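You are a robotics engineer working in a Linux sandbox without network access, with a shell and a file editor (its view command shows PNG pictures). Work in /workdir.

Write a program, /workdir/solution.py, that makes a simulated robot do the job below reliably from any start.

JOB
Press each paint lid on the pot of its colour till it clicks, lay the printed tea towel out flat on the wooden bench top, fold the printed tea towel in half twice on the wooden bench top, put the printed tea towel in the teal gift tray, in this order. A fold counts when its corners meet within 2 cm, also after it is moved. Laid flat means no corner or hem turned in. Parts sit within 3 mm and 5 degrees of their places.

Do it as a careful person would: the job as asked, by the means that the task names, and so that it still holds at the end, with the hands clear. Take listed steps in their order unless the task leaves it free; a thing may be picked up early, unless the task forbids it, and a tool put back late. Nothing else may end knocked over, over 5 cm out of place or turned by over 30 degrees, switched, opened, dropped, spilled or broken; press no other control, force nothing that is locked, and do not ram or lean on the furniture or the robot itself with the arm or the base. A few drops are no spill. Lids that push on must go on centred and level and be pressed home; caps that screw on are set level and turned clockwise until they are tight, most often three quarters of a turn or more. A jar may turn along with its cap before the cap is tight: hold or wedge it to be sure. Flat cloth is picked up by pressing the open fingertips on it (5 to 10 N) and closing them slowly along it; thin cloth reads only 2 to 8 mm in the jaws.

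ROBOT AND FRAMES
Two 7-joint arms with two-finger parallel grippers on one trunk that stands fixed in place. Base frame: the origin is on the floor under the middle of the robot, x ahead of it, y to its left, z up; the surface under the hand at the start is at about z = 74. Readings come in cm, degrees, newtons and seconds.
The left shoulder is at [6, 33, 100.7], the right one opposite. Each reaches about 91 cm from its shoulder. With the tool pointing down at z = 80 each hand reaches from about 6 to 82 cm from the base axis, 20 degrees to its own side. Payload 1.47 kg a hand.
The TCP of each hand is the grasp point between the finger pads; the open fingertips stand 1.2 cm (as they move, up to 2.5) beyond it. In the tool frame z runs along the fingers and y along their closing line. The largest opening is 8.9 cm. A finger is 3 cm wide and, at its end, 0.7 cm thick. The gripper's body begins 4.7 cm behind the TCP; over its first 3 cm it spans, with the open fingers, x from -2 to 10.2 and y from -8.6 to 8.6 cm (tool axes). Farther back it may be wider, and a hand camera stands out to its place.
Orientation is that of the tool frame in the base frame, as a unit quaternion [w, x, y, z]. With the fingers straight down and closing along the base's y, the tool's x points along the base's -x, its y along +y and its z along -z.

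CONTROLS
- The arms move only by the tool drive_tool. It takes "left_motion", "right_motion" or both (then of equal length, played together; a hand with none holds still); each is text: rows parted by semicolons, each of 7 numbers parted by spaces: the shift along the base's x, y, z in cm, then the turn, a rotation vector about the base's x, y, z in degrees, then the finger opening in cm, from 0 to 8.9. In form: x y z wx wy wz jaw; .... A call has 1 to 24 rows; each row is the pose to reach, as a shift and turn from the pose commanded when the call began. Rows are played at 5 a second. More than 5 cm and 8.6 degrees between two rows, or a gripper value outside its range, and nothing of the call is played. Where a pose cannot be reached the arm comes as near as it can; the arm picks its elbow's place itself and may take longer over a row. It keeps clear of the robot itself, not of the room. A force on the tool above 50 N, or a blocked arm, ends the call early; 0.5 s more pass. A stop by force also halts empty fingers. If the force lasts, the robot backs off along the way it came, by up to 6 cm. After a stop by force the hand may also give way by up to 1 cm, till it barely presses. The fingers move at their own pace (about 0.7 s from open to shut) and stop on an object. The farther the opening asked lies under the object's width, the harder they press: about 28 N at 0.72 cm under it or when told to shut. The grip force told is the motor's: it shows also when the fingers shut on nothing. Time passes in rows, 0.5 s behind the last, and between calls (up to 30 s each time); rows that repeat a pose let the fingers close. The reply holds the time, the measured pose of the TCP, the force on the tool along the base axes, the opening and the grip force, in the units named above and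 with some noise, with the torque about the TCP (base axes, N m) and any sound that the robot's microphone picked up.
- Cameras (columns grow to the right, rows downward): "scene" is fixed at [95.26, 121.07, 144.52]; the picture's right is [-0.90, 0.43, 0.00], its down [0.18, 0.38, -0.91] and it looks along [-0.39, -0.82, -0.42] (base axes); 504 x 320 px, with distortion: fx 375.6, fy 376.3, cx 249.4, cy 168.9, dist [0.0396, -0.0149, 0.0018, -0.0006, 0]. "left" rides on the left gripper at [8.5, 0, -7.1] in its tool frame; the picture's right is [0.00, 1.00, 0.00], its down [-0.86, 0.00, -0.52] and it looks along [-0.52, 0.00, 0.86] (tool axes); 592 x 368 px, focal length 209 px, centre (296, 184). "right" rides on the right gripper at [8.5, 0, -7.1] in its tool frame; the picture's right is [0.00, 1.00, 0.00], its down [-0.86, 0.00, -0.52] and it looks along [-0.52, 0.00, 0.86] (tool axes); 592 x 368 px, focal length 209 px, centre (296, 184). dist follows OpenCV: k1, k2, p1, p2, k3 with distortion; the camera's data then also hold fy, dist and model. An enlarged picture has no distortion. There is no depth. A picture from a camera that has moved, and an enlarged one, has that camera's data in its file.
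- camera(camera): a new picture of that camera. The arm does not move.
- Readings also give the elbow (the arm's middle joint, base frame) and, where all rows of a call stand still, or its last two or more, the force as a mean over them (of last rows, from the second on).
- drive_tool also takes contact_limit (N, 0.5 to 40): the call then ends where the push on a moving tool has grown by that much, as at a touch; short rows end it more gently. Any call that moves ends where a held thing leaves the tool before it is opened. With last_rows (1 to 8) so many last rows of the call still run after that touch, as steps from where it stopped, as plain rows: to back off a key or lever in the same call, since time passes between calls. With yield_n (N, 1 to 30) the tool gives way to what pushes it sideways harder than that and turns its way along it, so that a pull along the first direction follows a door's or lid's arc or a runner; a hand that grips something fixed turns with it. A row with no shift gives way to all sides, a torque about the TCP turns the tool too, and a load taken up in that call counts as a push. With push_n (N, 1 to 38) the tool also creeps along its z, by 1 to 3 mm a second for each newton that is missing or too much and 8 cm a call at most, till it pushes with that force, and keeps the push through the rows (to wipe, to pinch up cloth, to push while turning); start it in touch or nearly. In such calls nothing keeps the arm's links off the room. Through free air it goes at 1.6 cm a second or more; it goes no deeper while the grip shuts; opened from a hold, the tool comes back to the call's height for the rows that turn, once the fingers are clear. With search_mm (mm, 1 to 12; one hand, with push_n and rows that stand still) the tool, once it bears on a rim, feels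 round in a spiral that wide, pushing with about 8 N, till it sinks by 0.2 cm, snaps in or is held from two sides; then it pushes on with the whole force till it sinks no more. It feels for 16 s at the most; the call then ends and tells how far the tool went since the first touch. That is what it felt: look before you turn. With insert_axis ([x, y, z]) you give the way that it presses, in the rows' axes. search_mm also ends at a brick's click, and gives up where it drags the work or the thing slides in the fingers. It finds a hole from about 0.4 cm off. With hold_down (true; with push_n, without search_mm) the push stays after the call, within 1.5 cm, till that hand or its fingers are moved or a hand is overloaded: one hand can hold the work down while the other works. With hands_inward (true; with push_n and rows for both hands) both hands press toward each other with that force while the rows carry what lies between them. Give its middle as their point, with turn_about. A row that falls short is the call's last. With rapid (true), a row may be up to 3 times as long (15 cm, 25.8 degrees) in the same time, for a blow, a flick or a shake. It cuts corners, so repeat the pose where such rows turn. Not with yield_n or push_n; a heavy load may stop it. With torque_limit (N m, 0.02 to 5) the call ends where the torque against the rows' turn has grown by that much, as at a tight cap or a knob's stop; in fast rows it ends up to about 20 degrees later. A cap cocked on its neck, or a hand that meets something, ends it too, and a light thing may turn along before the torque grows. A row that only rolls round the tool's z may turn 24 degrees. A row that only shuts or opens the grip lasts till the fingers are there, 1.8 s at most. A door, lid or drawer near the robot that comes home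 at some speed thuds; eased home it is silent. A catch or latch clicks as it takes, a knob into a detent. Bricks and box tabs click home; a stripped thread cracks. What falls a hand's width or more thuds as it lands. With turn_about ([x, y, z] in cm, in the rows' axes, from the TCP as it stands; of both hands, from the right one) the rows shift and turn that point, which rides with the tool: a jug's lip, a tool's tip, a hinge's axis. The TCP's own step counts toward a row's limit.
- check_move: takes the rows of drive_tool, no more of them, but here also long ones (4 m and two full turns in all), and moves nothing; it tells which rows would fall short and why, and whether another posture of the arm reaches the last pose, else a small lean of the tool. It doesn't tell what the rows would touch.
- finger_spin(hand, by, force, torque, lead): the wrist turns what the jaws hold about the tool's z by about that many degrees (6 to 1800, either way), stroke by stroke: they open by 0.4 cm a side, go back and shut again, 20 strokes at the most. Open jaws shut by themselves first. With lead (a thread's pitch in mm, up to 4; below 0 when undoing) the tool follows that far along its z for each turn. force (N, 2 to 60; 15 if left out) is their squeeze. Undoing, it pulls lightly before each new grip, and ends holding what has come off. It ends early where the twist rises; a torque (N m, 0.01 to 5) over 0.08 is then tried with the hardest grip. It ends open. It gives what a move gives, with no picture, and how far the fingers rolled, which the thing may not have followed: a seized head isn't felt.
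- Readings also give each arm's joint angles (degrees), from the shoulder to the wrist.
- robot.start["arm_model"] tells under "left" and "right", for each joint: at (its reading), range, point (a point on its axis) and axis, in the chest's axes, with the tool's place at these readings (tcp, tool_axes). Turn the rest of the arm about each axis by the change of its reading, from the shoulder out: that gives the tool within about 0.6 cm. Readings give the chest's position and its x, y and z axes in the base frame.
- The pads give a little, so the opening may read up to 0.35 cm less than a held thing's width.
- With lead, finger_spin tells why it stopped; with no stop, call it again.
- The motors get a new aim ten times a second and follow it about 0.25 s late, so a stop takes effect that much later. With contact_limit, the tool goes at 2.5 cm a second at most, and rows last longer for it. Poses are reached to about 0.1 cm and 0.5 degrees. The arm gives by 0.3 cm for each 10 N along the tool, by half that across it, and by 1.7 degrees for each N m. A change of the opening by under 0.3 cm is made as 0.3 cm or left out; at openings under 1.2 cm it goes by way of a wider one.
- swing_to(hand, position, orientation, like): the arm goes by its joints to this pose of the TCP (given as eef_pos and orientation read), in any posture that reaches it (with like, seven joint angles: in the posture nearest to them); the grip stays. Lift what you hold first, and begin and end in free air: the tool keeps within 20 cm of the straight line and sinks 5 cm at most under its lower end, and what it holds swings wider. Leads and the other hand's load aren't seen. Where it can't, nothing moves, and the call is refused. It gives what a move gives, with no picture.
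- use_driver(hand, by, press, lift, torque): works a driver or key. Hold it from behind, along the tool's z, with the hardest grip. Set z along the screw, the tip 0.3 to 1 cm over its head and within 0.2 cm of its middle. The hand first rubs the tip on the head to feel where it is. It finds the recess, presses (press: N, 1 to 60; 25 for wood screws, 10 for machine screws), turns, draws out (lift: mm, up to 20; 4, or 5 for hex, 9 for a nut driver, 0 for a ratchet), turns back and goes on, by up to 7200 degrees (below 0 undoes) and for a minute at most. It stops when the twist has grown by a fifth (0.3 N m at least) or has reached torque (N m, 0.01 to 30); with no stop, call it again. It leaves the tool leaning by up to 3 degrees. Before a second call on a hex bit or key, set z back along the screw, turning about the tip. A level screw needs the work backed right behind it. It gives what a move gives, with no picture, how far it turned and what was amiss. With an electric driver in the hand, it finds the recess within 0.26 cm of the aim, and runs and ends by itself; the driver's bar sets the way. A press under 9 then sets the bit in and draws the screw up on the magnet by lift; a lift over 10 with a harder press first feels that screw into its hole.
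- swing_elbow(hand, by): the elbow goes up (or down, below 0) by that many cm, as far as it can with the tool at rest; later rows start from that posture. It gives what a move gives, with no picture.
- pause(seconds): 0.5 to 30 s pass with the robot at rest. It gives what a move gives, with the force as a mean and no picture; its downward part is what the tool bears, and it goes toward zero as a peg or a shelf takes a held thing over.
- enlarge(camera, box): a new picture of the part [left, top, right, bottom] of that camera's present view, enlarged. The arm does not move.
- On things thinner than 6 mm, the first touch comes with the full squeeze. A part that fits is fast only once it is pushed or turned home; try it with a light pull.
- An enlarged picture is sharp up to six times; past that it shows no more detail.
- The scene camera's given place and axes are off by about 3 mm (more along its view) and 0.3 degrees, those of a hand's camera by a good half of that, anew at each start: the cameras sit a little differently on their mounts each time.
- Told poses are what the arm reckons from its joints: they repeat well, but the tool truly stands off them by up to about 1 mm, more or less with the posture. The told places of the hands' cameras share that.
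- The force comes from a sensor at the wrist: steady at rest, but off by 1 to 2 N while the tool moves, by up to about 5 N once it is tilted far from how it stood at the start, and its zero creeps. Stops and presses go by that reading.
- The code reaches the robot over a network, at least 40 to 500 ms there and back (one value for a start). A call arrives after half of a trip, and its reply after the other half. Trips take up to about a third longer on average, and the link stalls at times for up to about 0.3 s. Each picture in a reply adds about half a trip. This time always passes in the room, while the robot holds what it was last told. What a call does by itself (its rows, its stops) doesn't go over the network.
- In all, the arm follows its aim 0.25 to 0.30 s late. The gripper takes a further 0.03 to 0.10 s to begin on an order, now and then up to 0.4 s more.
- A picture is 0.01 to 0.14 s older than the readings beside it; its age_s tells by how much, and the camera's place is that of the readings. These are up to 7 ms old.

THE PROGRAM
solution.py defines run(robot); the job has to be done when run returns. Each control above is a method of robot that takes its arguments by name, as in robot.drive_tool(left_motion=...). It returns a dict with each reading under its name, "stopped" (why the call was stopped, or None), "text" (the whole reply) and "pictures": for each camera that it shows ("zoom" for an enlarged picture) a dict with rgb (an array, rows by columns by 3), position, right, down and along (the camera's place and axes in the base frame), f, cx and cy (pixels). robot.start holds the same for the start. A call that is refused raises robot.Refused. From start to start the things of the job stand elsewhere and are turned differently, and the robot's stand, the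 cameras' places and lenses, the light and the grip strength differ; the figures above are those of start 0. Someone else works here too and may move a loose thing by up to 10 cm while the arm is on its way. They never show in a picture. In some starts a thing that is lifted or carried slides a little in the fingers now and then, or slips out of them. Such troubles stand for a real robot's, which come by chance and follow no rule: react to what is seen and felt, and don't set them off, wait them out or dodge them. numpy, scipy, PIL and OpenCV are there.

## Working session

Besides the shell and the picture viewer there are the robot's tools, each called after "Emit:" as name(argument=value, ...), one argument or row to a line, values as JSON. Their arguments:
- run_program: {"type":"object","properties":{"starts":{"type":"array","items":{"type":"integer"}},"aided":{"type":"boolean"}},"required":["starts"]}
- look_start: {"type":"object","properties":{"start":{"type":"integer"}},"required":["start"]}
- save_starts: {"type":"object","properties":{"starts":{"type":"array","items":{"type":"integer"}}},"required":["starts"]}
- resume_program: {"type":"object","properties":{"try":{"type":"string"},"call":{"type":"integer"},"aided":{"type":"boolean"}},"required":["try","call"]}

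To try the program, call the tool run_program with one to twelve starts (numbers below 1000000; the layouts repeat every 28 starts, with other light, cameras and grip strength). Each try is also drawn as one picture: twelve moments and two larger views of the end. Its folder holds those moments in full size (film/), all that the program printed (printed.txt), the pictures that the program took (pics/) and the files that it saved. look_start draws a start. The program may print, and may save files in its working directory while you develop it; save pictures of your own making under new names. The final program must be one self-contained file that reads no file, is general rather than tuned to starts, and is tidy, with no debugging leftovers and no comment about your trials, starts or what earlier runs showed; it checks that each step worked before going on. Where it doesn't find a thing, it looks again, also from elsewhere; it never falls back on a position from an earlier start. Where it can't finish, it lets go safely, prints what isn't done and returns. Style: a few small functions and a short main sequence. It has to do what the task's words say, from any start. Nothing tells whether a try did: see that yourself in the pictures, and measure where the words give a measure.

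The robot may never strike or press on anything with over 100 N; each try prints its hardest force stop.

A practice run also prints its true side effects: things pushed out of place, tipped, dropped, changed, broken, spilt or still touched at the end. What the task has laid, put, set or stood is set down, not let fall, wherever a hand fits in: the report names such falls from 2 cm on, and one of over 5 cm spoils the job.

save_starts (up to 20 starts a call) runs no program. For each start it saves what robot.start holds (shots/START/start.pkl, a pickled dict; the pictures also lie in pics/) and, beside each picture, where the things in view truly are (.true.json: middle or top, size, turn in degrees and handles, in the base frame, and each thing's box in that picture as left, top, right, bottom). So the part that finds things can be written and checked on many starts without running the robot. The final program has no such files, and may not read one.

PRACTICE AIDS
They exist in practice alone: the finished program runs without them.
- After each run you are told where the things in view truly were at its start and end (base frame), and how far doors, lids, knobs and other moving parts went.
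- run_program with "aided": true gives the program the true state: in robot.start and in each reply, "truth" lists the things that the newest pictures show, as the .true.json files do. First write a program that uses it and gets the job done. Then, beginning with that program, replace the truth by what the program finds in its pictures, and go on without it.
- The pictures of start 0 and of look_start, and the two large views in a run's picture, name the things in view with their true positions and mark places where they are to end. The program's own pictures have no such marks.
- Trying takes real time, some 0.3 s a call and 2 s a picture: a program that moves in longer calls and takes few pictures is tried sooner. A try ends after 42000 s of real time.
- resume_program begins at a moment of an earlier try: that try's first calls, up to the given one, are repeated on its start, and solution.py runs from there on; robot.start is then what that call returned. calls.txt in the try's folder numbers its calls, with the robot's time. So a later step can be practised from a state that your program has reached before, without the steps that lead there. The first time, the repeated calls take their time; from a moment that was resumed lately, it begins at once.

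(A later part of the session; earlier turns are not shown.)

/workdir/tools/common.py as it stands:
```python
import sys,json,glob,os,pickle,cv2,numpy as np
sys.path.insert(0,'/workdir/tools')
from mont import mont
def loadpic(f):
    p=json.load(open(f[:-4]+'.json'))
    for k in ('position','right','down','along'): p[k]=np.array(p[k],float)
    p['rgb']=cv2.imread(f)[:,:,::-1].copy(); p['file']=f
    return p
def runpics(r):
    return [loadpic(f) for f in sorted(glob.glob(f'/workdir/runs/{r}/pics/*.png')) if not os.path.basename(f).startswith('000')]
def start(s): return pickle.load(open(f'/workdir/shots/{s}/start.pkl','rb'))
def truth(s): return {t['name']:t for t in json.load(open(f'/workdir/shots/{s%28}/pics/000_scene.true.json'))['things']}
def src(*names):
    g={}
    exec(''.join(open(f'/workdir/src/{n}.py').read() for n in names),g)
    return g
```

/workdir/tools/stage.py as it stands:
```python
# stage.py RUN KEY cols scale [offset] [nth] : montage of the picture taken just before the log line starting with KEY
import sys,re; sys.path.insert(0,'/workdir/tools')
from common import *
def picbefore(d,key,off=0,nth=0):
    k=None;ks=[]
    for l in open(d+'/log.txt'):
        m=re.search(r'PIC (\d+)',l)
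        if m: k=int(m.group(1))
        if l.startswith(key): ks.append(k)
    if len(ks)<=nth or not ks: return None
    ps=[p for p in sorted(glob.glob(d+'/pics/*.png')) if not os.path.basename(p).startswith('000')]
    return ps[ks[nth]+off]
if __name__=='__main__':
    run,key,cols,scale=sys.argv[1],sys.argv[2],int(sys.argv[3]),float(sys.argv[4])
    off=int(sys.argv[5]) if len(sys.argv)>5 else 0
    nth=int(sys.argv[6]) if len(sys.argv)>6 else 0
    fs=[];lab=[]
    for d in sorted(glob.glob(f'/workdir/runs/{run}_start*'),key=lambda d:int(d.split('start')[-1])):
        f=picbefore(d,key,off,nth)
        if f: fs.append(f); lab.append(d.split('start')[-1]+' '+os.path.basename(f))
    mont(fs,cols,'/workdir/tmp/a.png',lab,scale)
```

Emit:
run_program(
  starts=[20,24,13,7,25,27,1,4,0,21,18,22],
  aided=true,
)

```text
start 20: the program ran to its end; ended at 237 s after 132 calls; force stops 0; side effects: none; picture: runs/010_start20/film.png
truly, at the start (base frame, cm): red paint lid middle [38.6, -46.7, 75.5], turned 157.0 degrees; yellow paint lid middle [27.2, -64.2, 74.6], turned 158.0 degrees; green paint lid middle [45.4, -44.8, 75.3], turned 11.0 degrees; blue paint lid middle [43.3, -54.0, 75.5], turned 9.0 degrees; orange paint lid middle [26.3, -47.2, 75.3], turned -168.0 degrees; black paint lid middle [23.5, -57.1, 74.6], turned -3.0 degrees; printed tea towel middle [62.5, 30.0, 76.0], its own corners [[67.8, 36.0, 74.1], [60.4, 36.1, 74.1], [64.1, 31.7, 74.8], [66.2, 35.6, 75.3]], 21% lying open; wooden bench top top [62.3, -12.8, 74.0], turned 90.0 degrees; towel tray top [34.6, 30.4, 74.4], turned -91.0 degrees; lid board middle [36.3, -49.8, 74.4], turned -90.0 degrees; teal gift tray middle [34.6, 30.4, 75.7], turned -91.0 degrees
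truly, at the end (base frame, cm): red paint lid middle [38.6, -46.7, 75.5], turned 157.0 degrees; green paint lid middle [45.4, -44.8, 75.3], turned 11.0 degrees; blue paint lid middle [43.3, -54.0, 75.5], turned 9.0 degrees; printed tea towel middle [46.8, -10.5, 74.4], its own corners [[57.5, 7.7, 74.6], [59.1, -27.2, 74.1], [61.2, -26.0, 74.1], [57.9, 4.9, 74.4]], 49% lying open; wooden bench top top [62.3, -12.8, 74.0], turned 90.0 degrees; towel tray top [34.6, 30.4, 74.4], turned -91.0 degrees; teal gift tray middle [34.6, 30.4, 75.7], turned -91.0 degrees

start 24: the program ran to its end; ended at 472 s after 225 calls; force stops 3, the hardest at 57 N; side effects: none; picture: runs/010_start24/film.png
truly, at the start (base frame, cm): red paint lid middle [43.4, -45.1, 75.5], turned -151.0 degrees; yellow paint lid middle [27.1, -66.1, 74.6], turned 152.0 degrees; green paint lid middle [30.4, -48.8, 75.5], turned 130.0 degrees; blue paint lid middle [49.6, -63.5, 74.6], turned -60.0 degrees; orange paint lid middle [27.2, -42.2, 75.1], turned -1.0 degrees; black paint lid middle [36.3, -62.8, 74.6], turned -109.0 degrees; printed tea towel middle [63.2, 34.3, 76.0], its own corners [[67.9, 40.7, 74.1], [60.5, 40.2, 74.1], [64.6, 36.1, 74.8], [66.4, 40.2, 75.3]], 21% lying open; wooden bench top top [62.3, -12.8, 74.0], turned 90.0 degrees; towel tray top [35.1, 28.4, 74.4], turned -92.0 degrees; teal gift tray middle [35.1, 28.4, 75.7], turned -92.0 degrees; lid board middle [37.6, -48.7, 74.4], turned -86.0 degrees; paint set middle [55.3, -48.8, 76.1], turned -90.0 degrees
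truly, at the end (base frame, cm): red paint lid middle [43.4, -45.1, 75.5], turned -151.0 degrees; yellow paint lid middle [27.1, -66.1, 74.6], turned 152.0 degrees; green paint lid middle [30.4, -48.9, 75.5], turned 130.0 degrees; blue paint lid middle [49.6, -63.5, 74.6], turned -60.0 degrees; orange paint lid middle [27.2, -42.2, 75.1], turned -1.0 degrees; black paint lid middle [36.3, -62.8, 74.6], turned -109.0 degrees; printed tea towel middle [54.3, -6.7, 74.4], its own corners [[59.0, 12.0, 74.1], [66.9, -22.1, 74.1], [60.8, -22.1, 75.0], [54.9, 7.5, 74.9]], 44% lying open; wooden bench top top [62.3, -12.8, 74.0], turned 90.0 degrees; towel tray top [32.8, 28.4, 74.4], turned -98.0 degrees; teal gift tray middle [32.8, 28.4, 75.7], turned -98.0 degrees

start 13: the program ran to its end; ended at 491 s after 250 calls; force stops 0; side effects: tea towel is still touched; picture: runs/010_start13/film.png
truly, at the start (base frame, cm): red paint lid middle [44.7, -54.9, 74.6], turned -45.0 degrees; yellow paint lid middle [22.2, -28.9, 74.6], turned -169.0 degrees; green paint lid middle [29.9, -46.0, 75.5], turned -41.0 degrees; blue paint lid middle [31.4, -27.4, 74.6], turned 94.0 degrees; orange paint lid middle [29.5, -53.0, 74.6], turned 85.0 degrees; black paint lid middle [32.6, -37.2, 75.5], turned -173.0 degrees; printed tea towel middle [63.6, 40.9, 76.0], its own corners [[66.8, 48.2, 74.1], [59.8, 46.0, 74.1], [64.6, 42.9, 74.8], [65.5, 47.3, 75.3]], 21% lying open; wooden bench top top [62.3, -2.8, 74.0], turned 90.0 degrees; towel tray top [36.1, 39.4, 74.4], turned -94.0 degrees; teal gift tray middle [36.1, 39.4, 75.7], turned -94.0 degrees; lid board middle [36.3, -39.8, 74.4], turned -90.0 degrees
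truly, at the end (base frame, cm): red paint lid middle [44.7, -54.9, 74.6], turned -45.0 degrees; yellow paint lid middle [52.6, -38.8, 78.0], turned -179.0 degrees; green paint lid middle [29.9, -46.0, 75.5], turned -41.0 degrees; blue paint lid middle [58.0, -33.4, 78.0], turned 94.0 degrees; orange paint lid middle [29.5, -53.0, 74.6], turned 85.0 degrees; black paint lid middle [32.4, -36.9, 75.5], turned -166.0 degrees; printed tea towel middle [24.6, -0.9, 76.2], its own corners [[28.4, -23.3, 74.8], [25.2, -20.1, 74.1], [24.8, 19.3, 75.5], [29.4, 13.2, 74.1]], 23% lying open; wooden bench top top [62.3, -2.8, 74.0], turned 90.0 degrees; towel tray top [36.1, 39.4, 74.4], turned -94.0 degrees; lid board middle [36.3, -39.8, 74.4], turned -90.0 degrees; teal gift tray middle [36.1, 39.4, 75.7], turned -94.0 degrees; paint set middle [55.3, -38.8, 76.1], turned -90.0 degrees

start 7: the program ran to its end; ended at 340 s after 186 calls; force stops 1, the hardest at 68 N; side effects: tea towel is still touched; picture: runs/010_start7/film.png
truly, at the start (base frame, cm): red paint lid middle [56.6, -78.6, 74.6], turned 113.0 degrees; yellow paint lid middle [36.3, -53.1, 74.6], turned 44.0 degrees; green paint lid middle [43.4, -80.9, 74.6], turned 101.0 degrees; blue paint lid middle [45.4, -61.9, 75.5], turned 69.0 degrees; orange paint lid middle [35.4, -60.8, 75.5], turned 28.0 degrees; black paint lid middle [30.8, -71.1, 75.1], turned 17.0 degrees; printed tea towel middle [69.6, 17.8, 76.0], its own corners [[73.3, 24.8, 74.1], [66.1, 23.2, 74.1], [70.7, 19.8, 74.8], [71.8, 24.1, 75.3]], 21% lying open; wooden bench top top [67.3, -27.8, 74.0], turned 90.0 degrees; towel tray top [42.1, 11.2, 74.4], turned -91.0 degrees; teal gift tray middle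 [42.1, 11.2, 75.7], turned -91.0 degrees; lid board middle [41.3, -64.8, 74.4], turned -90.0 degrees
truly, at the end (base frame, cm): red paint lid middle [56.6, -78.6, 74.6], turned 113.0 degrees; yellow paint lid middle [57.3, -63.7, 78.0], turned 43.0 degrees; green paint lid middle [43.4, -80.9, 74.6], turned 101.0 degrees; blue paint lid middle [45.4, -61.9, 75.5], turned 69.0 degrees; orange paint lid middle [35.4, -60.8, 75.5], turned 28.0 degrees; black paint lid middle [30.8, -71.1, 75.1], turned 17.0 degrees; printed tea towel middle [55.0, -9.0, 76.5], its own corners [[70.0, -14.6, 79.1], [55.3, -14.0, 74.4], [58.9, -4.8, 76.8], [32.1, 3.0, 81.7]], 30% lying open; wooden bench top top [67.3, -27.8, 74.0], turned 90.0 degrees; towel tray top [46.3, 13.9, 74.4], turned -88.0 degrees; teal gift tray middle [46.3, 13.9, 75.7], turned -88.0 degrees

start 25: the program ran to its end; ended at 334 s after 179 calls; force stops 0; side effects: tea towel is still touched; picture: runs/010_start25/film.png
truly, at the start (base frame, cm): red paint lid middle [54.8, -43.3, 75.5], turned -3.0 degrees; yellow paint lid middle [40.5, -25.8, 74.6], turned -162.0 degrees; green paint lid middle [47.1, -43.0, 75.5], turned 147.0 degrees; blue paint lid middle [49.2, -54.5, 74.6], turned -170.0 degrees; orange paint lid middle [41.4, -56.8, 74.6], turned 84.0 degrees; black paint lid middle [40.8, -46.7, 75.3], turned 82.0 degrees; printed tea towel middle [76.2, 46.7, 76.0], its own corners [[81.1, 53.1, 74.1], [73.6, 52.7, 74.1], [77.7, 48.5, 74.8], [79.5, 52.5, 75.3]], 21% lying open; wooden bench top top [72.3, -2.8, 74.0], turned 90.0 degrees; towel tray top [44.9, 37.5, 74.4], turned -88.0 degrees; lid board middle [46.3, -39.8, 74.4], turned -90.0 degrees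; teal gift tray middle [44.9, 37.5, 75.7], turned -88.0 degrees; paint set middle [65.3, -38.8, 76.1], turned -90.0 degrees
truly, at the end (base frame, cm): red paint lid middle [54.8, -43.3, 75.5], turned -3.0 degrees; yellow paint lid middle [62.6, -38.8, 78.0], turned -162.0 degrees; green paint lid middle [47.3, -44.2, 75.5], turned 136.0 degrees; blue paint lid middle [49.2, -54.5, 74.6], turned -170.0 degrees; orange paint lid middle [41.4, -56.8, 74.6], turned 84.0 degrees; black paint lid middle [40.8, -46.7, 75.3], turned 82.0 degrees; printed tea towel middle [41.2, 0.8, 75.9], its own corners [[47.9, -18.5, 80.1], [42.1, -22.1, 74.6], [40.1, 7.9, 74.4], [47.2, 13.4, 76.7]], 38% lying open; wooden bench top top [72.3, -2.8, 74.0], turned 90.0 degrees; lid board middle [46.3, -39.8, 74.4], turned -90.0 degrees; teal gift tray middle [44.9, 37.5, 75.7], turned -88.0 degrees; paint set middle [65.3, -38.8, 76.1], turned -90.0 degrees

start 27: the program ran to its end; ended at 654 s after 298 calls; force stops 1, the hardest at 55 N; side effects: tea towel on the floor; towel tray was pushed out of place; towel tray was dropped, not set down; picture: runs/010_start27/film.png
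truly, at the start (base frame, cm): red paint lid middle [34.8, -36.2, 74.6], turned -83.0 degrees; yellow paint lid middle [43.3, -57.4, 75.2], turned -153.0 degrees; green paint lid middle [36.7, -56.8, 75.1], turned 102.0 degrees; blue paint lid middle [52.8, -54.6, 75.5], turned 87.0 degrees; orange paint lid middle [52.1, -45.6, 75.5], turned 80.0 degrees; black paint lid middle [66.6, -63.4, 74.6], turned 56.0 degrees; printed tea towel middle [75.0, 35.4, 76.0], its own corners [[80.6, 41.1, 74.1], [73.2, 41.6, 74.1], [76.7, 36.9, 74.8], [79.0, 40.8, 75.2]], 21% lying open; wooden bench top top [72.3, -12.8, 74.0], turned 90.0 degrees; towel tray top [45.1, 26.6, 74.4], turned -93.0 degrees; lid board middle [46.3, -49.8, 74.4], turned -90.0 degrees; paint set middle [65.3, -48.8, 76.1], turned -90.0 degrees; teal gift tray middle [45.1, 26.6, 75.7], turned -93.0 degrees
truly, at the end (base frame, cm): red paint lid middle [62.6, -43.4, 78.0], turned -83.0 degrees; yellow paint lid middle [43.3, -57.4, 75.1], turned -153.0 degrees; green paint lid middle [36.7, -56.8, 75.1], turned 102.0 degrees; blue paint lid middle [52.8, -54.6, 75.5], turned 87.0 degrees; orange paint lid middle [52.1, -45.6, 75.5], turned 80.0 degrees; black paint lid middle [66.6, -63.4, 74.6], turned 56.0 degrees; printed tea towel middle [30.8, -27.1, 2.5], its own corners [[30.2, -18.5, 0.1], [30.6, -19.9, 1.0], [34.6, -30.8, 0.4], [31.1, -36.0, 2.7]], 23% lying open; wooden bench top top [72.3, -12.8, 74.0], turned 90.0 degrees; towel tray top [34.9, -44.7, 0.4], turned -178.0 degrees; lid board middle [46.3, -49.8, 74.4], turned -90.0 degrees

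start 1: the program ran to its end; ended at 378 s after 199 calls; force stops 0; side effects: tea towel is still touched; picture: runs/010_start1/film.png
truly, at the start (base frame, cm): red paint lid middle [42.4, -52.3, 75.5], turned -168.0 degrees; yellow paint lid middle [56.9, -65.4, 74.6], turned -110.0 degrees; green paint lid middle [33.5, -46.1, 74.6], turned -35.0 degrees; blue paint lid middle [44.1, -61.1, 74.6], turned 162.0 degrees; orange paint lid middle [50.0, -47.0, 75.5], turned 10.0 degrees; black paint lid middle [43.1, -36.4, 74.6], turned -105.0 degrees; printed tea towel middle [77.2, 37.0, 76.0], its own corners [[81.7, 43.6, 74.1], [74.3, 42.7, 74.1], [78.6, 38.8, 74.8], [80.2, 42.9, 75.3]], 21% lying open; wooden bench top top [72.3, -12.8, 74.0], turned 90.0 degrees; towel tray top [44.8, 27.6, 74.4], turned -88.0 degrees; teal gift tray middle [44.8, 27.6, 75.7], turned -88.0 degrees; lid board middle [46.3, -49.8, 74.4], turned -90.0 degrees
truly, at the end (base frame, cm): red paint lid middle [42.4, -52.3, 75.5], turned -168.0 degrees; yellow paint lid middle [56.9, -65.4, 74.6], turned -110.0 degrees; green paint lid middle [33.5, -46.1, 74.6], turned -35.0 degrees; blue paint lid middle [44.1, -61.1, 74.6], turned 162.0 degrees; orange paint lid middle [50.0, -46.4, 75.5], turned 11.0 degrees; black paint lid middle [68.0, -54.2, 78.0], turned -104.0 degrees; printed tea towel middle [40.9, -10.2, 75.8], its own corners [[51.4, -26.9, 81.8], [44.1, -32.8, 74.9], [41.6, 3.4, 74.2], [50.2, 6.1, 81.8]], 39% lying open; wooden bench top top [72.3, -12.8, 74.0], turned 90.0 degrees; teal gift tray middle [44.8, 27.6, 75.7], turned -88.0 degrees; lid board middle [46.3, -49.8, 74.4], turned -90.0 degrees; paint set middle [65.3,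 -48.8, 76.1], turned -90.0 degrees

start 4: the program ran to its end; ended at 613 s after 279 calls; force stops 4, the hardest at 79 N; side effects: none; picture: runs/010_start4/film.png
truly, at the start (base frame, cm): red paint lid middle [57.3, -68.1, 74.6], turned 81.0 degrees; yellow paint lid middle [45.7, -68.9, 74.6], turned -160.0 degrees; green paint lid middle [34.9, -58.0, 75.5], turned 90.0 degrees; blue paint lid middle [51.5, -39.7, 74.6], turned -115.0 degrees; orange paint lid middle [50.6, -51.9, 75.5], turned 167.0 degrees; black paint lid middle [41.9, -59.1, 75.5], turned -93.0 degrees; printed tea towel middle [67.7, 31.5, 76.0], its own corners [[72.5, 37.9, 74.1], [65.1, 37.4, 74.1], [69.1, 33.1, 74.7], [71.0, 37.3, 75.3]], 21% lying open; wooden bench top top [67.3, -17.8, 74.0], turned 90.0 degrees; towel tray top [40.8, 24.3, 74.4], turned -94.0 degrees; lid board middle [41.3, -54.8, 74.4], turned -90.0 degrees; teal gift tray middle [40.8, 24.3, 75.7], turned -94.0 degrees; paint set middle [60.3, -53.8, 76.1], turned -90.0 degrees
truly, at the end (base frame, cm): red paint lid middle [57.3, -68.1, 74.6], turned 81.0 degrees; yellow paint lid middle [45.7, -68.9, 74.6], turned -160.0 degrees; green paint lid middle [34.9, -58.0, 75.5], turned 90.0 degrees; blue paint lid middle [62.7, -48.3, 78.0], turned -116.0 degrees; orange paint lid middle [50.6, -51.9, 75.5], turned 167.0 degrees; black paint lid middle [41.9, -59.1, 75.5], turned -93.0 degrees; printed tea towel middle [46.5, -11.8, 74.5], its own corners [[57.3, -26.5, 74.1], [49.5, 7.1, 74.1], [48.8, 5.0, 75.3], [58.8, -25.5, 75.1]], 44% lying open; wooden bench top top [67.3, -17.8, 74.0], turned 90.0 degrees; towel tray top [41.4, 22.5, 74.4], turned -85.0 degrees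; teal gift tray middle [41.4, 22.5, 75.7], turned -85.0 degrees

start 0: the program ran to its end; ended at 341 s after 150 calls; force stops 1, the hardest at 59 N; side effects: towel tray was pushed out of place; towel tray is still touched; tea towel is still touched; picture: runs/010_start0/film.png
truly, at the start (base frame, cm): red paint lid middle [47.2, -58.1, 74.6], turned -89.0 degrees; yellow paint lid middle [45.0, -41.0, 75.5], turned 146.0 degrees; green paint lid middle [44.1, -49.3, 75.5], turned -155.0 degrees; blue paint lid middle [44.6, -25.8, 74.6], turned 47.0 degrees; orange paint lid middle [33.1, -56.0, 74.6], turned 83.0 degrees; black paint lid middle [31.2, -45.9, 75.3], turned 20.0 degrees; printed tea towel middle [69.3, 38.0, 76.0], its own corners [[74.9, 43.7, 74.1], [67.6, 44.2, 74.1], [71.0, 39.6, 74.8], [73.3, 43.3, 75.2]], 21% lying open; wooden bench top top [67.3, -7.8, 74.0], turned 90.0 degrees; towel tray top [40.1, 30.5, 74.4], turned -89.0 degrees; paint set middle [60.3, -43.8, 76.1], turned -90.0 degrees; lid board middle [41.3, -44.8, 74.4], turned -90.0 degrees; teal gift tray middle [40.1, 30.5, 75.7], turned -89.0 degrees
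truly, at the end (base frame, cm): red paint lid middle [47.2, -58.1, 74.6], turned -89.0 degrees; yellow paint lid middle [44.8, -42.8, 75.5], turned 136.0 degrees; green paint lid middle [44.1, -49.3, 75.5], turned -155.0 degrees; blue paint lid middle [63.0, -38.4, 78.0], turned 46.0 degrees; orange paint lid middle [33.1, -56.0, 74.6], turned 83.0 degrees; black paint lid middle [31.2, -45.9, 75.3], turned 20.0 degrees; printed tea towel middle [45.5, -2.3, 74.8], its own corners [[56.9, 11.6, 75.5], [56.5, -18.7, 74.2], [50.9, -17.5, 74.6], [50.8, 12.1, 79.2]], 40% lying open; wooden bench top top [67.3, -7.8, 74.0], turned 90.0 degrees; towel tray top [45.6, 27.2, 74.4], turned -94.0 degrees; teal gift tray middle [45.6, 27.2, 75.7], turned -94.0 degrees; ply board middle [62.8, 17.2, 40.9], turned -90.0 degrees; pressure plate middle [62.8, 25.4, 42.5], turned 0.0 degrees

start 21: the program ran to its end; ended at 668 s after 293 calls; force stops 1, the hardest at 53 N; side effects: towel tray was pushed out of place; picture: runs/010_start21/film.png
truly, at the start (base frame, cm): red paint lid middle [29.0, -52.3, 74.6], turned 92.0 degrees; yellow paint lid middle [35.7, -68.3, 74.6], turned -73.0 degrees; green paint lid middle [48.0, -50.0, 75.5], turned 13.0 degrees; blue paint lid middle [36.1, -36.1, 74.6], turned -7.0 degrees; orange paint lid middle [49.3, -58.2, 75.5], turned 88.0 degrees; black paint lid middle [60.9, -71.4, 74.6], turned -117.0 degrees; printed tea towel middle [70.1, 29.2, 76.0], its own corners [[76.7, 33.6, 74.1], [69.6, 35.6, 74.1], [72.1, 30.4, 74.8], [75.1, 33.7, 75.3]], 21% lying open; wooden bench top top [67.3, -17.8, 74.0], turned 90.0 degrees; towel tray top [40.4, 21.4, 74.4], turned -85.0 degrees; teal gift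 tray middle [40.4, 21.4, 75.7], turned -85.0 degrees; lid board middle [43.0, -54.7, 74.4], turned -92.0 degrees; paint set middle [60.3, -53.8, 76.1], turned -90.0 degrees
truly, at the end (base frame, cm): red paint lid middle [29.0, -52.3, 74.6], turned 92.0 degrees; yellow paint lid middle [35.7, -68.3, 74.6], turned -73.0 degrees; green paint lid middle [48.0, -50.0, 75.5], turned 13.0 degrees; blue paint lid middle [62.7, -48.3, 78.0], turned -10.0 degrees; orange paint lid middle [49.3, -58.2, 75.5], turned 88.0 degrees; black paint lid middle [60.9, -71.4, 74.6], turned -117.0 degrees; printed tea towel middle [45.8, -3.9, 76.2], its own corners [[56.6, 1.6, 74.1], [38.3, -14.6, 74.6], [49.7, 11.6, 74.6], [52.7, -1.0, 74.3]], 22% lying open; wooden bench top top [67.3, -17.8, 74.0], turned 90.0 degrees; towel tray top [39.9, 11.9, 74.5], turned -88.0 degrees; teal gift tray middle [39.9, 11.9, 75.9], turned -88.0 degrees; lid board middle [43.0, -54.7, 74.4], turned -92.0 degrees; paint set middle [60.0, -53.8, 76.1], turned -89.0 degrees

start 18: the program ran to its end; ended at 168 s after 70 calls; force stops 0; side effects: tea towel is still touched; picture: runs/010_start18/film.png
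truly, at the start (base frame, cm): red paint lid middle [53.4, -44.2, 74.6], turned -120.0 degrees; yellow paint lid middle [51.8, -64.5, 75.5], turned -77.0 degrees; green paint lid middle [36.7, -58.8, 75.1], turned 150.0 degrees; blue paint lid middle [39.2, -77.7, 74.6], turned -121.0 degrees; orange paint lid middle [45.3, -69.0, 75.5], turned -90.0 degrees; black paint lid middle [53.3, -81.5, 74.6], turned -90.0 degrees; printed tea towel middle [72.6, 19.2, 76.0], its own corners [[79.5, 23.2, 74.1], [72.5, 25.7, 74.1], [74.6, 20.3, 74.8], [77.9, 23.3, 75.2]], 21% lying open; wooden bench top top [72.3, -27.8, 74.0], turned 90.0 degrees; towel tray top [46.3, 12.8, 74.4], turned -94.0 degrees; teal gift tray middle [46.3, 12.8, 75.7], turned -94.0 degrees; lid board middle [46.3, -64.8, 74.4], turned -90.0 degrees
truly, at the end (base frame, cm): red paint lid middle [62.5, -58.1, 78.0], turned -120.0 degrees; yellow paint lid middle [51.8, -64.5, 75.5], turned -77.0 degrees; green paint lid middle [36.7, -58.8, 75.1], turned 150.0 degrees; blue paint lid middle [39.2, -77.7, 74.6], turned -121.0 degrees; orange paint lid middle [45.3, -69.0, 75.5], turned -90.0 degrees; black paint lid middle [53.3, -81.5, 74.6], turned -90.0 degrees; printed tea towel middle [50.0, -37.1, 79.1], its own corners [[48.6, -55.4, 90.6], [48.8, -51.1, 87.4], [48.4, -25.4, 74.1], [51.9, -30.2, 74.1]], 19% lying open; wooden bench top top [72.3, -27.8, 74.0], turned 90.0 degrees; towel tray top [46.3, 12.8, 74.4], turned -94.0 degrees; lid board middle [46.3, -64.8, 74.4], turned -90.0 degrees; paint set middle [65.2, -63.5, 76.1], turned -90.0 degrees

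start 22: the program ran to its end; ended at 266 s after 138 calls; force stops 0; side effects: tea towel is still touched; picture: runs/010_start22/film.png
truly, at the start (base frame, cm): red paint lid middle [32.7, -32.3, 74.6], turned -4.0 degrees; yellow paint lid middle [44.1, -52.4, 75.4], turned -175.0 degrees; green paint lid middle [33.9, -39.4, 74.6], turned -77.0 degrees; blue paint lid middle [42.0, -67.6, 74.6], turned 10.0 degrees; orange paint lid middle [49.4, -62.5, 74.6], turned 48.0 degrees; black paint lid middle [31.0, -55.7, 75.5], turned -68.0 degrees; printed tea towel middle [62.6, 34.8, 76.0], its own corners [[69.4, 38.9, 74.1], [62.5, 41.3, 74.1], [64.6, 35.9, 74.8], [67.9, 38.9, 75.3]], 21% lying open; wooden bench top top [62.3, -12.8, 74.0], turned 90.0 degrees; towel tray top [35.1, 28.1, 74.4], turned -94.0 degrees; teal gift tray middle [35.1, 28.1, 75.7], turned -94.0 degrees; lid board middle [34.1, -50.7, 74.4], turned -85.0 degrees; paint set middle [55.3, -48.8, 76.1], turned -90.0 degrees
truly, at the end (base frame, cm): red paint lid middle [52.5, -43.2, 78.0], turned -6.0 degrees; yellow paint lid middle [44.1, -52.4, 75.4], turned -175.0 degrees; green paint lid middle [52.4, -54.0, 78.0], turned -77.0 degrees; blue paint lid middle [42.0, -67.6, 74.6], turned 10.0 degrees; orange paint lid middle [49.4, -62.5, 74.6], turned 48.0 degrees; black paint lid middle [31.0, -55.7, 75.5], turned -68.0 degrees; printed tea towel middle [34.7, -7.3, 75.3], its own corners [[54.9, -26.6, 75.0], [21.1, -33.0, 74.1], [36.4, 11.1, 74.1], [42.7, 16.6, 76.0]], 65% lying open; wooden bench top top [62.3, -12.8, 74.0], turned 90.0 degrees; towel tray top [35.1, 28.1, 74.4], turned -94.0 degrees; teal gift tray middle [35.1, 28.1, 75.7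], turned -94.0 degrees
```

```bash
cd /workdir; for s in 20 24 13 7 25 27 1 4 0 21 18 22; do echo "== $s"; grep -h "^TRAIL\|Error\|Setback\|^THICK" runs/010_start$s/log.txt | cut -c1-110; grep -h "^VIEW_f" runs/010_start$s/log.txt | sed 's/{.*lies_open//' ; done; python3 tools/stage.py 010 VIEW_flat 3 0.85
```

```text
== 20
TRAIL 28.85 [28.32, 28.96, 4.51, 15.65] [3.23, 3.39, 26.01, 23.87]
TRAIL 50.93 [27.16, 3.37, 31.4, 49.51] [27.46, 52.15, 21.83, 2.66]
THICK 2 0.26
    raise Setback("the towel is not to be seen")
<run_path>.Setback: the towel is not to be seen
VIEW_first 0.71 ': 0.66}
VIEW_flat 1.0 ': 0.94}
== 24
TRAIL 31.5 [27.48, 30.02, 18.93, 15.55] [7.66, 1.55, 14.43, 25.55]
TRAIL 50.16 [25.54, 1.54, 36.23, 48.71] [28.66, 49.82, 14.54, 0.39]
TRAIL 23.13 [20.86, 24.19, 20.18, 16.61] [1.18, 5.05, 17.86, 13.04]
TRAIL 47.41 [31.3, 3.56, 34.17, 44.69] [17.4, 47.44, 14.36, 0.95]
THICK 2 -1.48
THICK 4 0.0
VIEW_first 0.61 ': 0.54}
VIEW_first 0.61 ': 0.56}
VIEW_flat 0.89 ': 0.83}
== 13
TRAIL 31.25 [29.86, 28.36, 21.87, 15.71] [1.12, 3.5, 9.63, 23.84]
TRAIL 37.93 [1.28, 3.5, 29.32, 29.12] [36.33, 38.25, 10.27, 9.77]
TRAIL 41.46 [37.53, 35.99, 10.84, 9.57] [3.67, 3.59, 31.57, 39.02]
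TRAIL 45.06 [23.89, 3.28, 40.42, 43.2] [23.22, 39.87, 10.39, 1.61]
TRAIL 25.87 [18.49, 22.73, 17.82, 14.6] [12.31, 0.9, 15.17, 20.44]
TRAIL 43.07 [25.5, 0.81, 41.25, 41.15] [23.42, 40.88, 6.66, 2.49]
TRAIL 44.84 [43.57, 45.53, 14.54, 15.01] [0.7, 2.86, 42.59, 40.72]
TRAIL 42.75 [0.83, 2.89, 37.9, 36.36] [41.64, 43.76, 7.53, 6.26]
    raise Setback("the towel is not to be seen")
<run_path>.Setback: the towel is not to be seen
VIEW_first 0.45 ': 0.44}
VIEW_first 0.4 ': 0.4}
VIEW_flat 0.41 ': 0.4}
== 7
TRAIL 31.75 [29.37, 27.74, 17.49, 15.67] [2.08, 4.62, 20.12, 26.79]
TRAIL 35.28 [2.25, 4.93, 28.22, 27.72] [31.71, 28.94, 8.05, 8.42]
TRAIL 33.18 [38.13, 40.29, 14.05, 15.49] [7.66, 10.0, 28.81, 27.18]
TRAIL 39.51 [25.13, 10.87, 22.62, 37.04] [14.96, 37.33, 18.87, 2.39]
THICK 2 -1.92
    raise Setback("the towel is not to be seen")
<run_path>.Setback: the towel is not to be seen
VIEW_first 0.71 ': 0.67}
VIEW_flat 0.43 ': 0.41}
== 25
TRAIL 33.69 [28.98, 30.84, 19.74, 16.28] [4.4, 2.28, 13.12, 29.74]
TRAIL 53.62 [29.08, 2.13, 43.11, 53.74] [24.94, 52.72, 9.76, 2.57]
TRAIL 27.22 [20.0, 25.56, 21.81, 18.77] [9.24, 1.85, 15.46, 18.83]
TRAIL 48.21 [27.17, 1.91, 39.72, 46.94] [28.5, 48.14, 19.76, 1.31]
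    raise Setback("the towel is not to be seen")
<run_path>.Setback: the towel is not to be seen
VIEW_first 0.69 ': 0.64}
VIEW_first 0.67 ': 0.63}
VIEW_flat 0.69 ': 0.66}
== 27
TRAIL 29.03 [29.55, 28.77, 16.72, 16.09] [4.57, 3.85, 16.5, 27.58]
TRAIL 39.43 [5.29, 4.31, 35.52, 39.91] [37.85, 40.01, 11.31, 8.98]
TRAIL 42.1 [38.82, 42.91, 15.36, 9.4] [2.27, 3.91, 32.66, 40.34]
TRAIL 38.33 [2.06, 4.13, 27.43, 32.13] [34.28, 39.41, 11.25, 6.44]
TRAIL 22.47 [20.14, 21.37, 22.03, 17.27] [1.62, 9.69, 3.22, 4.49]
TRAIL 29.71 [17.3, 20.67, 3.32, 8.21] [16.17, 15.48, 29.95, 19.67]
TRAIL 23.08 [14.82, 19.3, 22.66, 19.36] [9.38, 13.45, 2.73, 5.69]
TRAIL 51.28 [51.17, 39.97, 2.73, 27.86] [3.26, 21.51, 51.46, 24.79]
THICK 2 0.3
THICK 4 -0.0
VIEW_first 0.4 ': 0.42}
VIEW_first 0.63 ': 0.6}
VIEW_flat 0.58 ': 0.56}
== 1
TRAIL 31.18 [23.63, 29.89, 5.25, 16.02] [7.44, 1.49, 28.84, 29.55]
TRAIL 52.5 [26.11, 1.57, 39.43, 52.09] [29.85, 51.91, 13.24, 2.28]
TRAIL 23.47 [25.56, 22.21, 17.55, 20.06] [10.46, 3.48, 11.75, 10.3]
TRAIL 44.36 [25.72, 2.93, 28.55, 43.58] [21.01, 45.33, 17.64, 7.56]
TRAIL 41.59 [32.67, 41.58, 28.24, 9.11] [7.95, 2.29, 17.42, 38.64]
TRAIL 49.59 [28.05, 2.25, 44.57, 47.61] [27.36, 49.33, 12.3, 2.32]
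    raise Setback("the towel is not to be seen")
<run_path>.Setback: the towel is not to be seen
VIEW_first 0.68 ': 0.65}
VIEW_first 0.76 ': 0.73}
VIEW_flat 0.68 ': 0.63}
== 4
TRAIL 28.88 [29.19, 26.92, 6.76, 15.41] [3.18, 2.92, 21.87, 21.92]
TRAIL 43.75 [26.64, 2.82, 33.73, 43.14] [17.55, 44.29, 14.79, 6.14]
TRAIL 47.25 [37.33, 47.79, 19.34, 5.81] [11.58, 2.85, 31.76, 43.65]
TRAIL 34.48 [30.66, 28.74, 13.11, 24.25] [1.73, 3.7, 21.16, 12.47]
TRAIL 41.64 [1.88, 19.2, 41.49, 34.65] [38.0, 26.74, 1.92, 12.6]
TRAIL 51.02 [49.16, 39.33, 1.83, 26.75] [2.02, 24.4, 50.77, 30.48]
THICK 2 -2.06
THICK 4 0.05
VIEW_first 0.37 ': 0.35}
VIEW_first 0.85 ': 0.8}
VIEW_flat 0.85 ': 0.79}
== 0
TRAIL 32.0 [29.15, 28.48, 6.26, 16.42] [3.62, 2.25, 25.86, 32.05]
TRAIL 51.68 [28.68, 2.28, 37.41, 52.06] [24.0, 50.2, 15.7, 3.39]
THICK 2 -1.98
    raise Setback("the towel is not to be seen")
<run_path>.Setback: the towel is not to be seen
VIEW_first 0.94 ': 0.89}
VIEW_flat 0.92 ': 0.86}
== 21
TRAIL 31.23 [31.75, 24.94, 17.03, 15.58] [3.87, 11.85, 19.84, 24.33]
TRAIL 39.44 [5.35, 16.67, 35.76, 33.57] [40.55, 31.54, 7.44, 6.03]
TRAIL 43.74 [43.25, 37.16, 13.28, 5.56] [2.86, 6.52, 39.22, 36.94]
TRAIL 45.0 [3.33, 18.3, 43.01, 37.91] [43.2, 31.27, 1.01, 10.53]
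TRAIL 23.04 [20.7, 12.39, 18.74, 16.68] [2.81, 14.18, 4.06, 21.31]
TRAIL 39.8 [2.76, 12.38, 34.75, 33.4] [39.62, 29.49, 4.88, 11.09]
TRAIL 42.42 [42.45, 42.68, 7.82, 10.3] [11.92, 2.66, 39.97, 34.51]
TRAIL 46.03 [17.12, 2.6, 35.57, 44.31] [35.56, 46.54, 11.29, 0.74]
THICK 2 -1.84
THICK 4 0.2
VIEW_first 0.35 ': 0.35}
VIEW_first 0.95 ': 0.9}
VIEW_flat 0.97 ': 0.92}
== 18
TRAIL 32.06 [31.78, 27.48, 17.95, 16.86] [2.62, 4.8, 17.23, 32.9]
    raise Setback("missed")
<run_path>.Setback: missed
== 22
TRAIL 31.57 [31.56, 28.33, 17.37, 16.39] [3.12, 2.95, 18.36, 28.2]
TRAIL 41.4 [3.2, 11.87, 32.25, 33.77] [42.57, 37.65, 12.26, 7.45]
TRAIL 45.18 [46.01, 42.23, 15.15, 8.33] [8.07, 3.68, 34.89, 38.64]
TRAIL 45.23 [22.99, 3.67, 37.66, 48.52] [23.69, 44.45, 13.66, 7.22]
    raise Setback("missed")
<run_path>.Setback: missed
```

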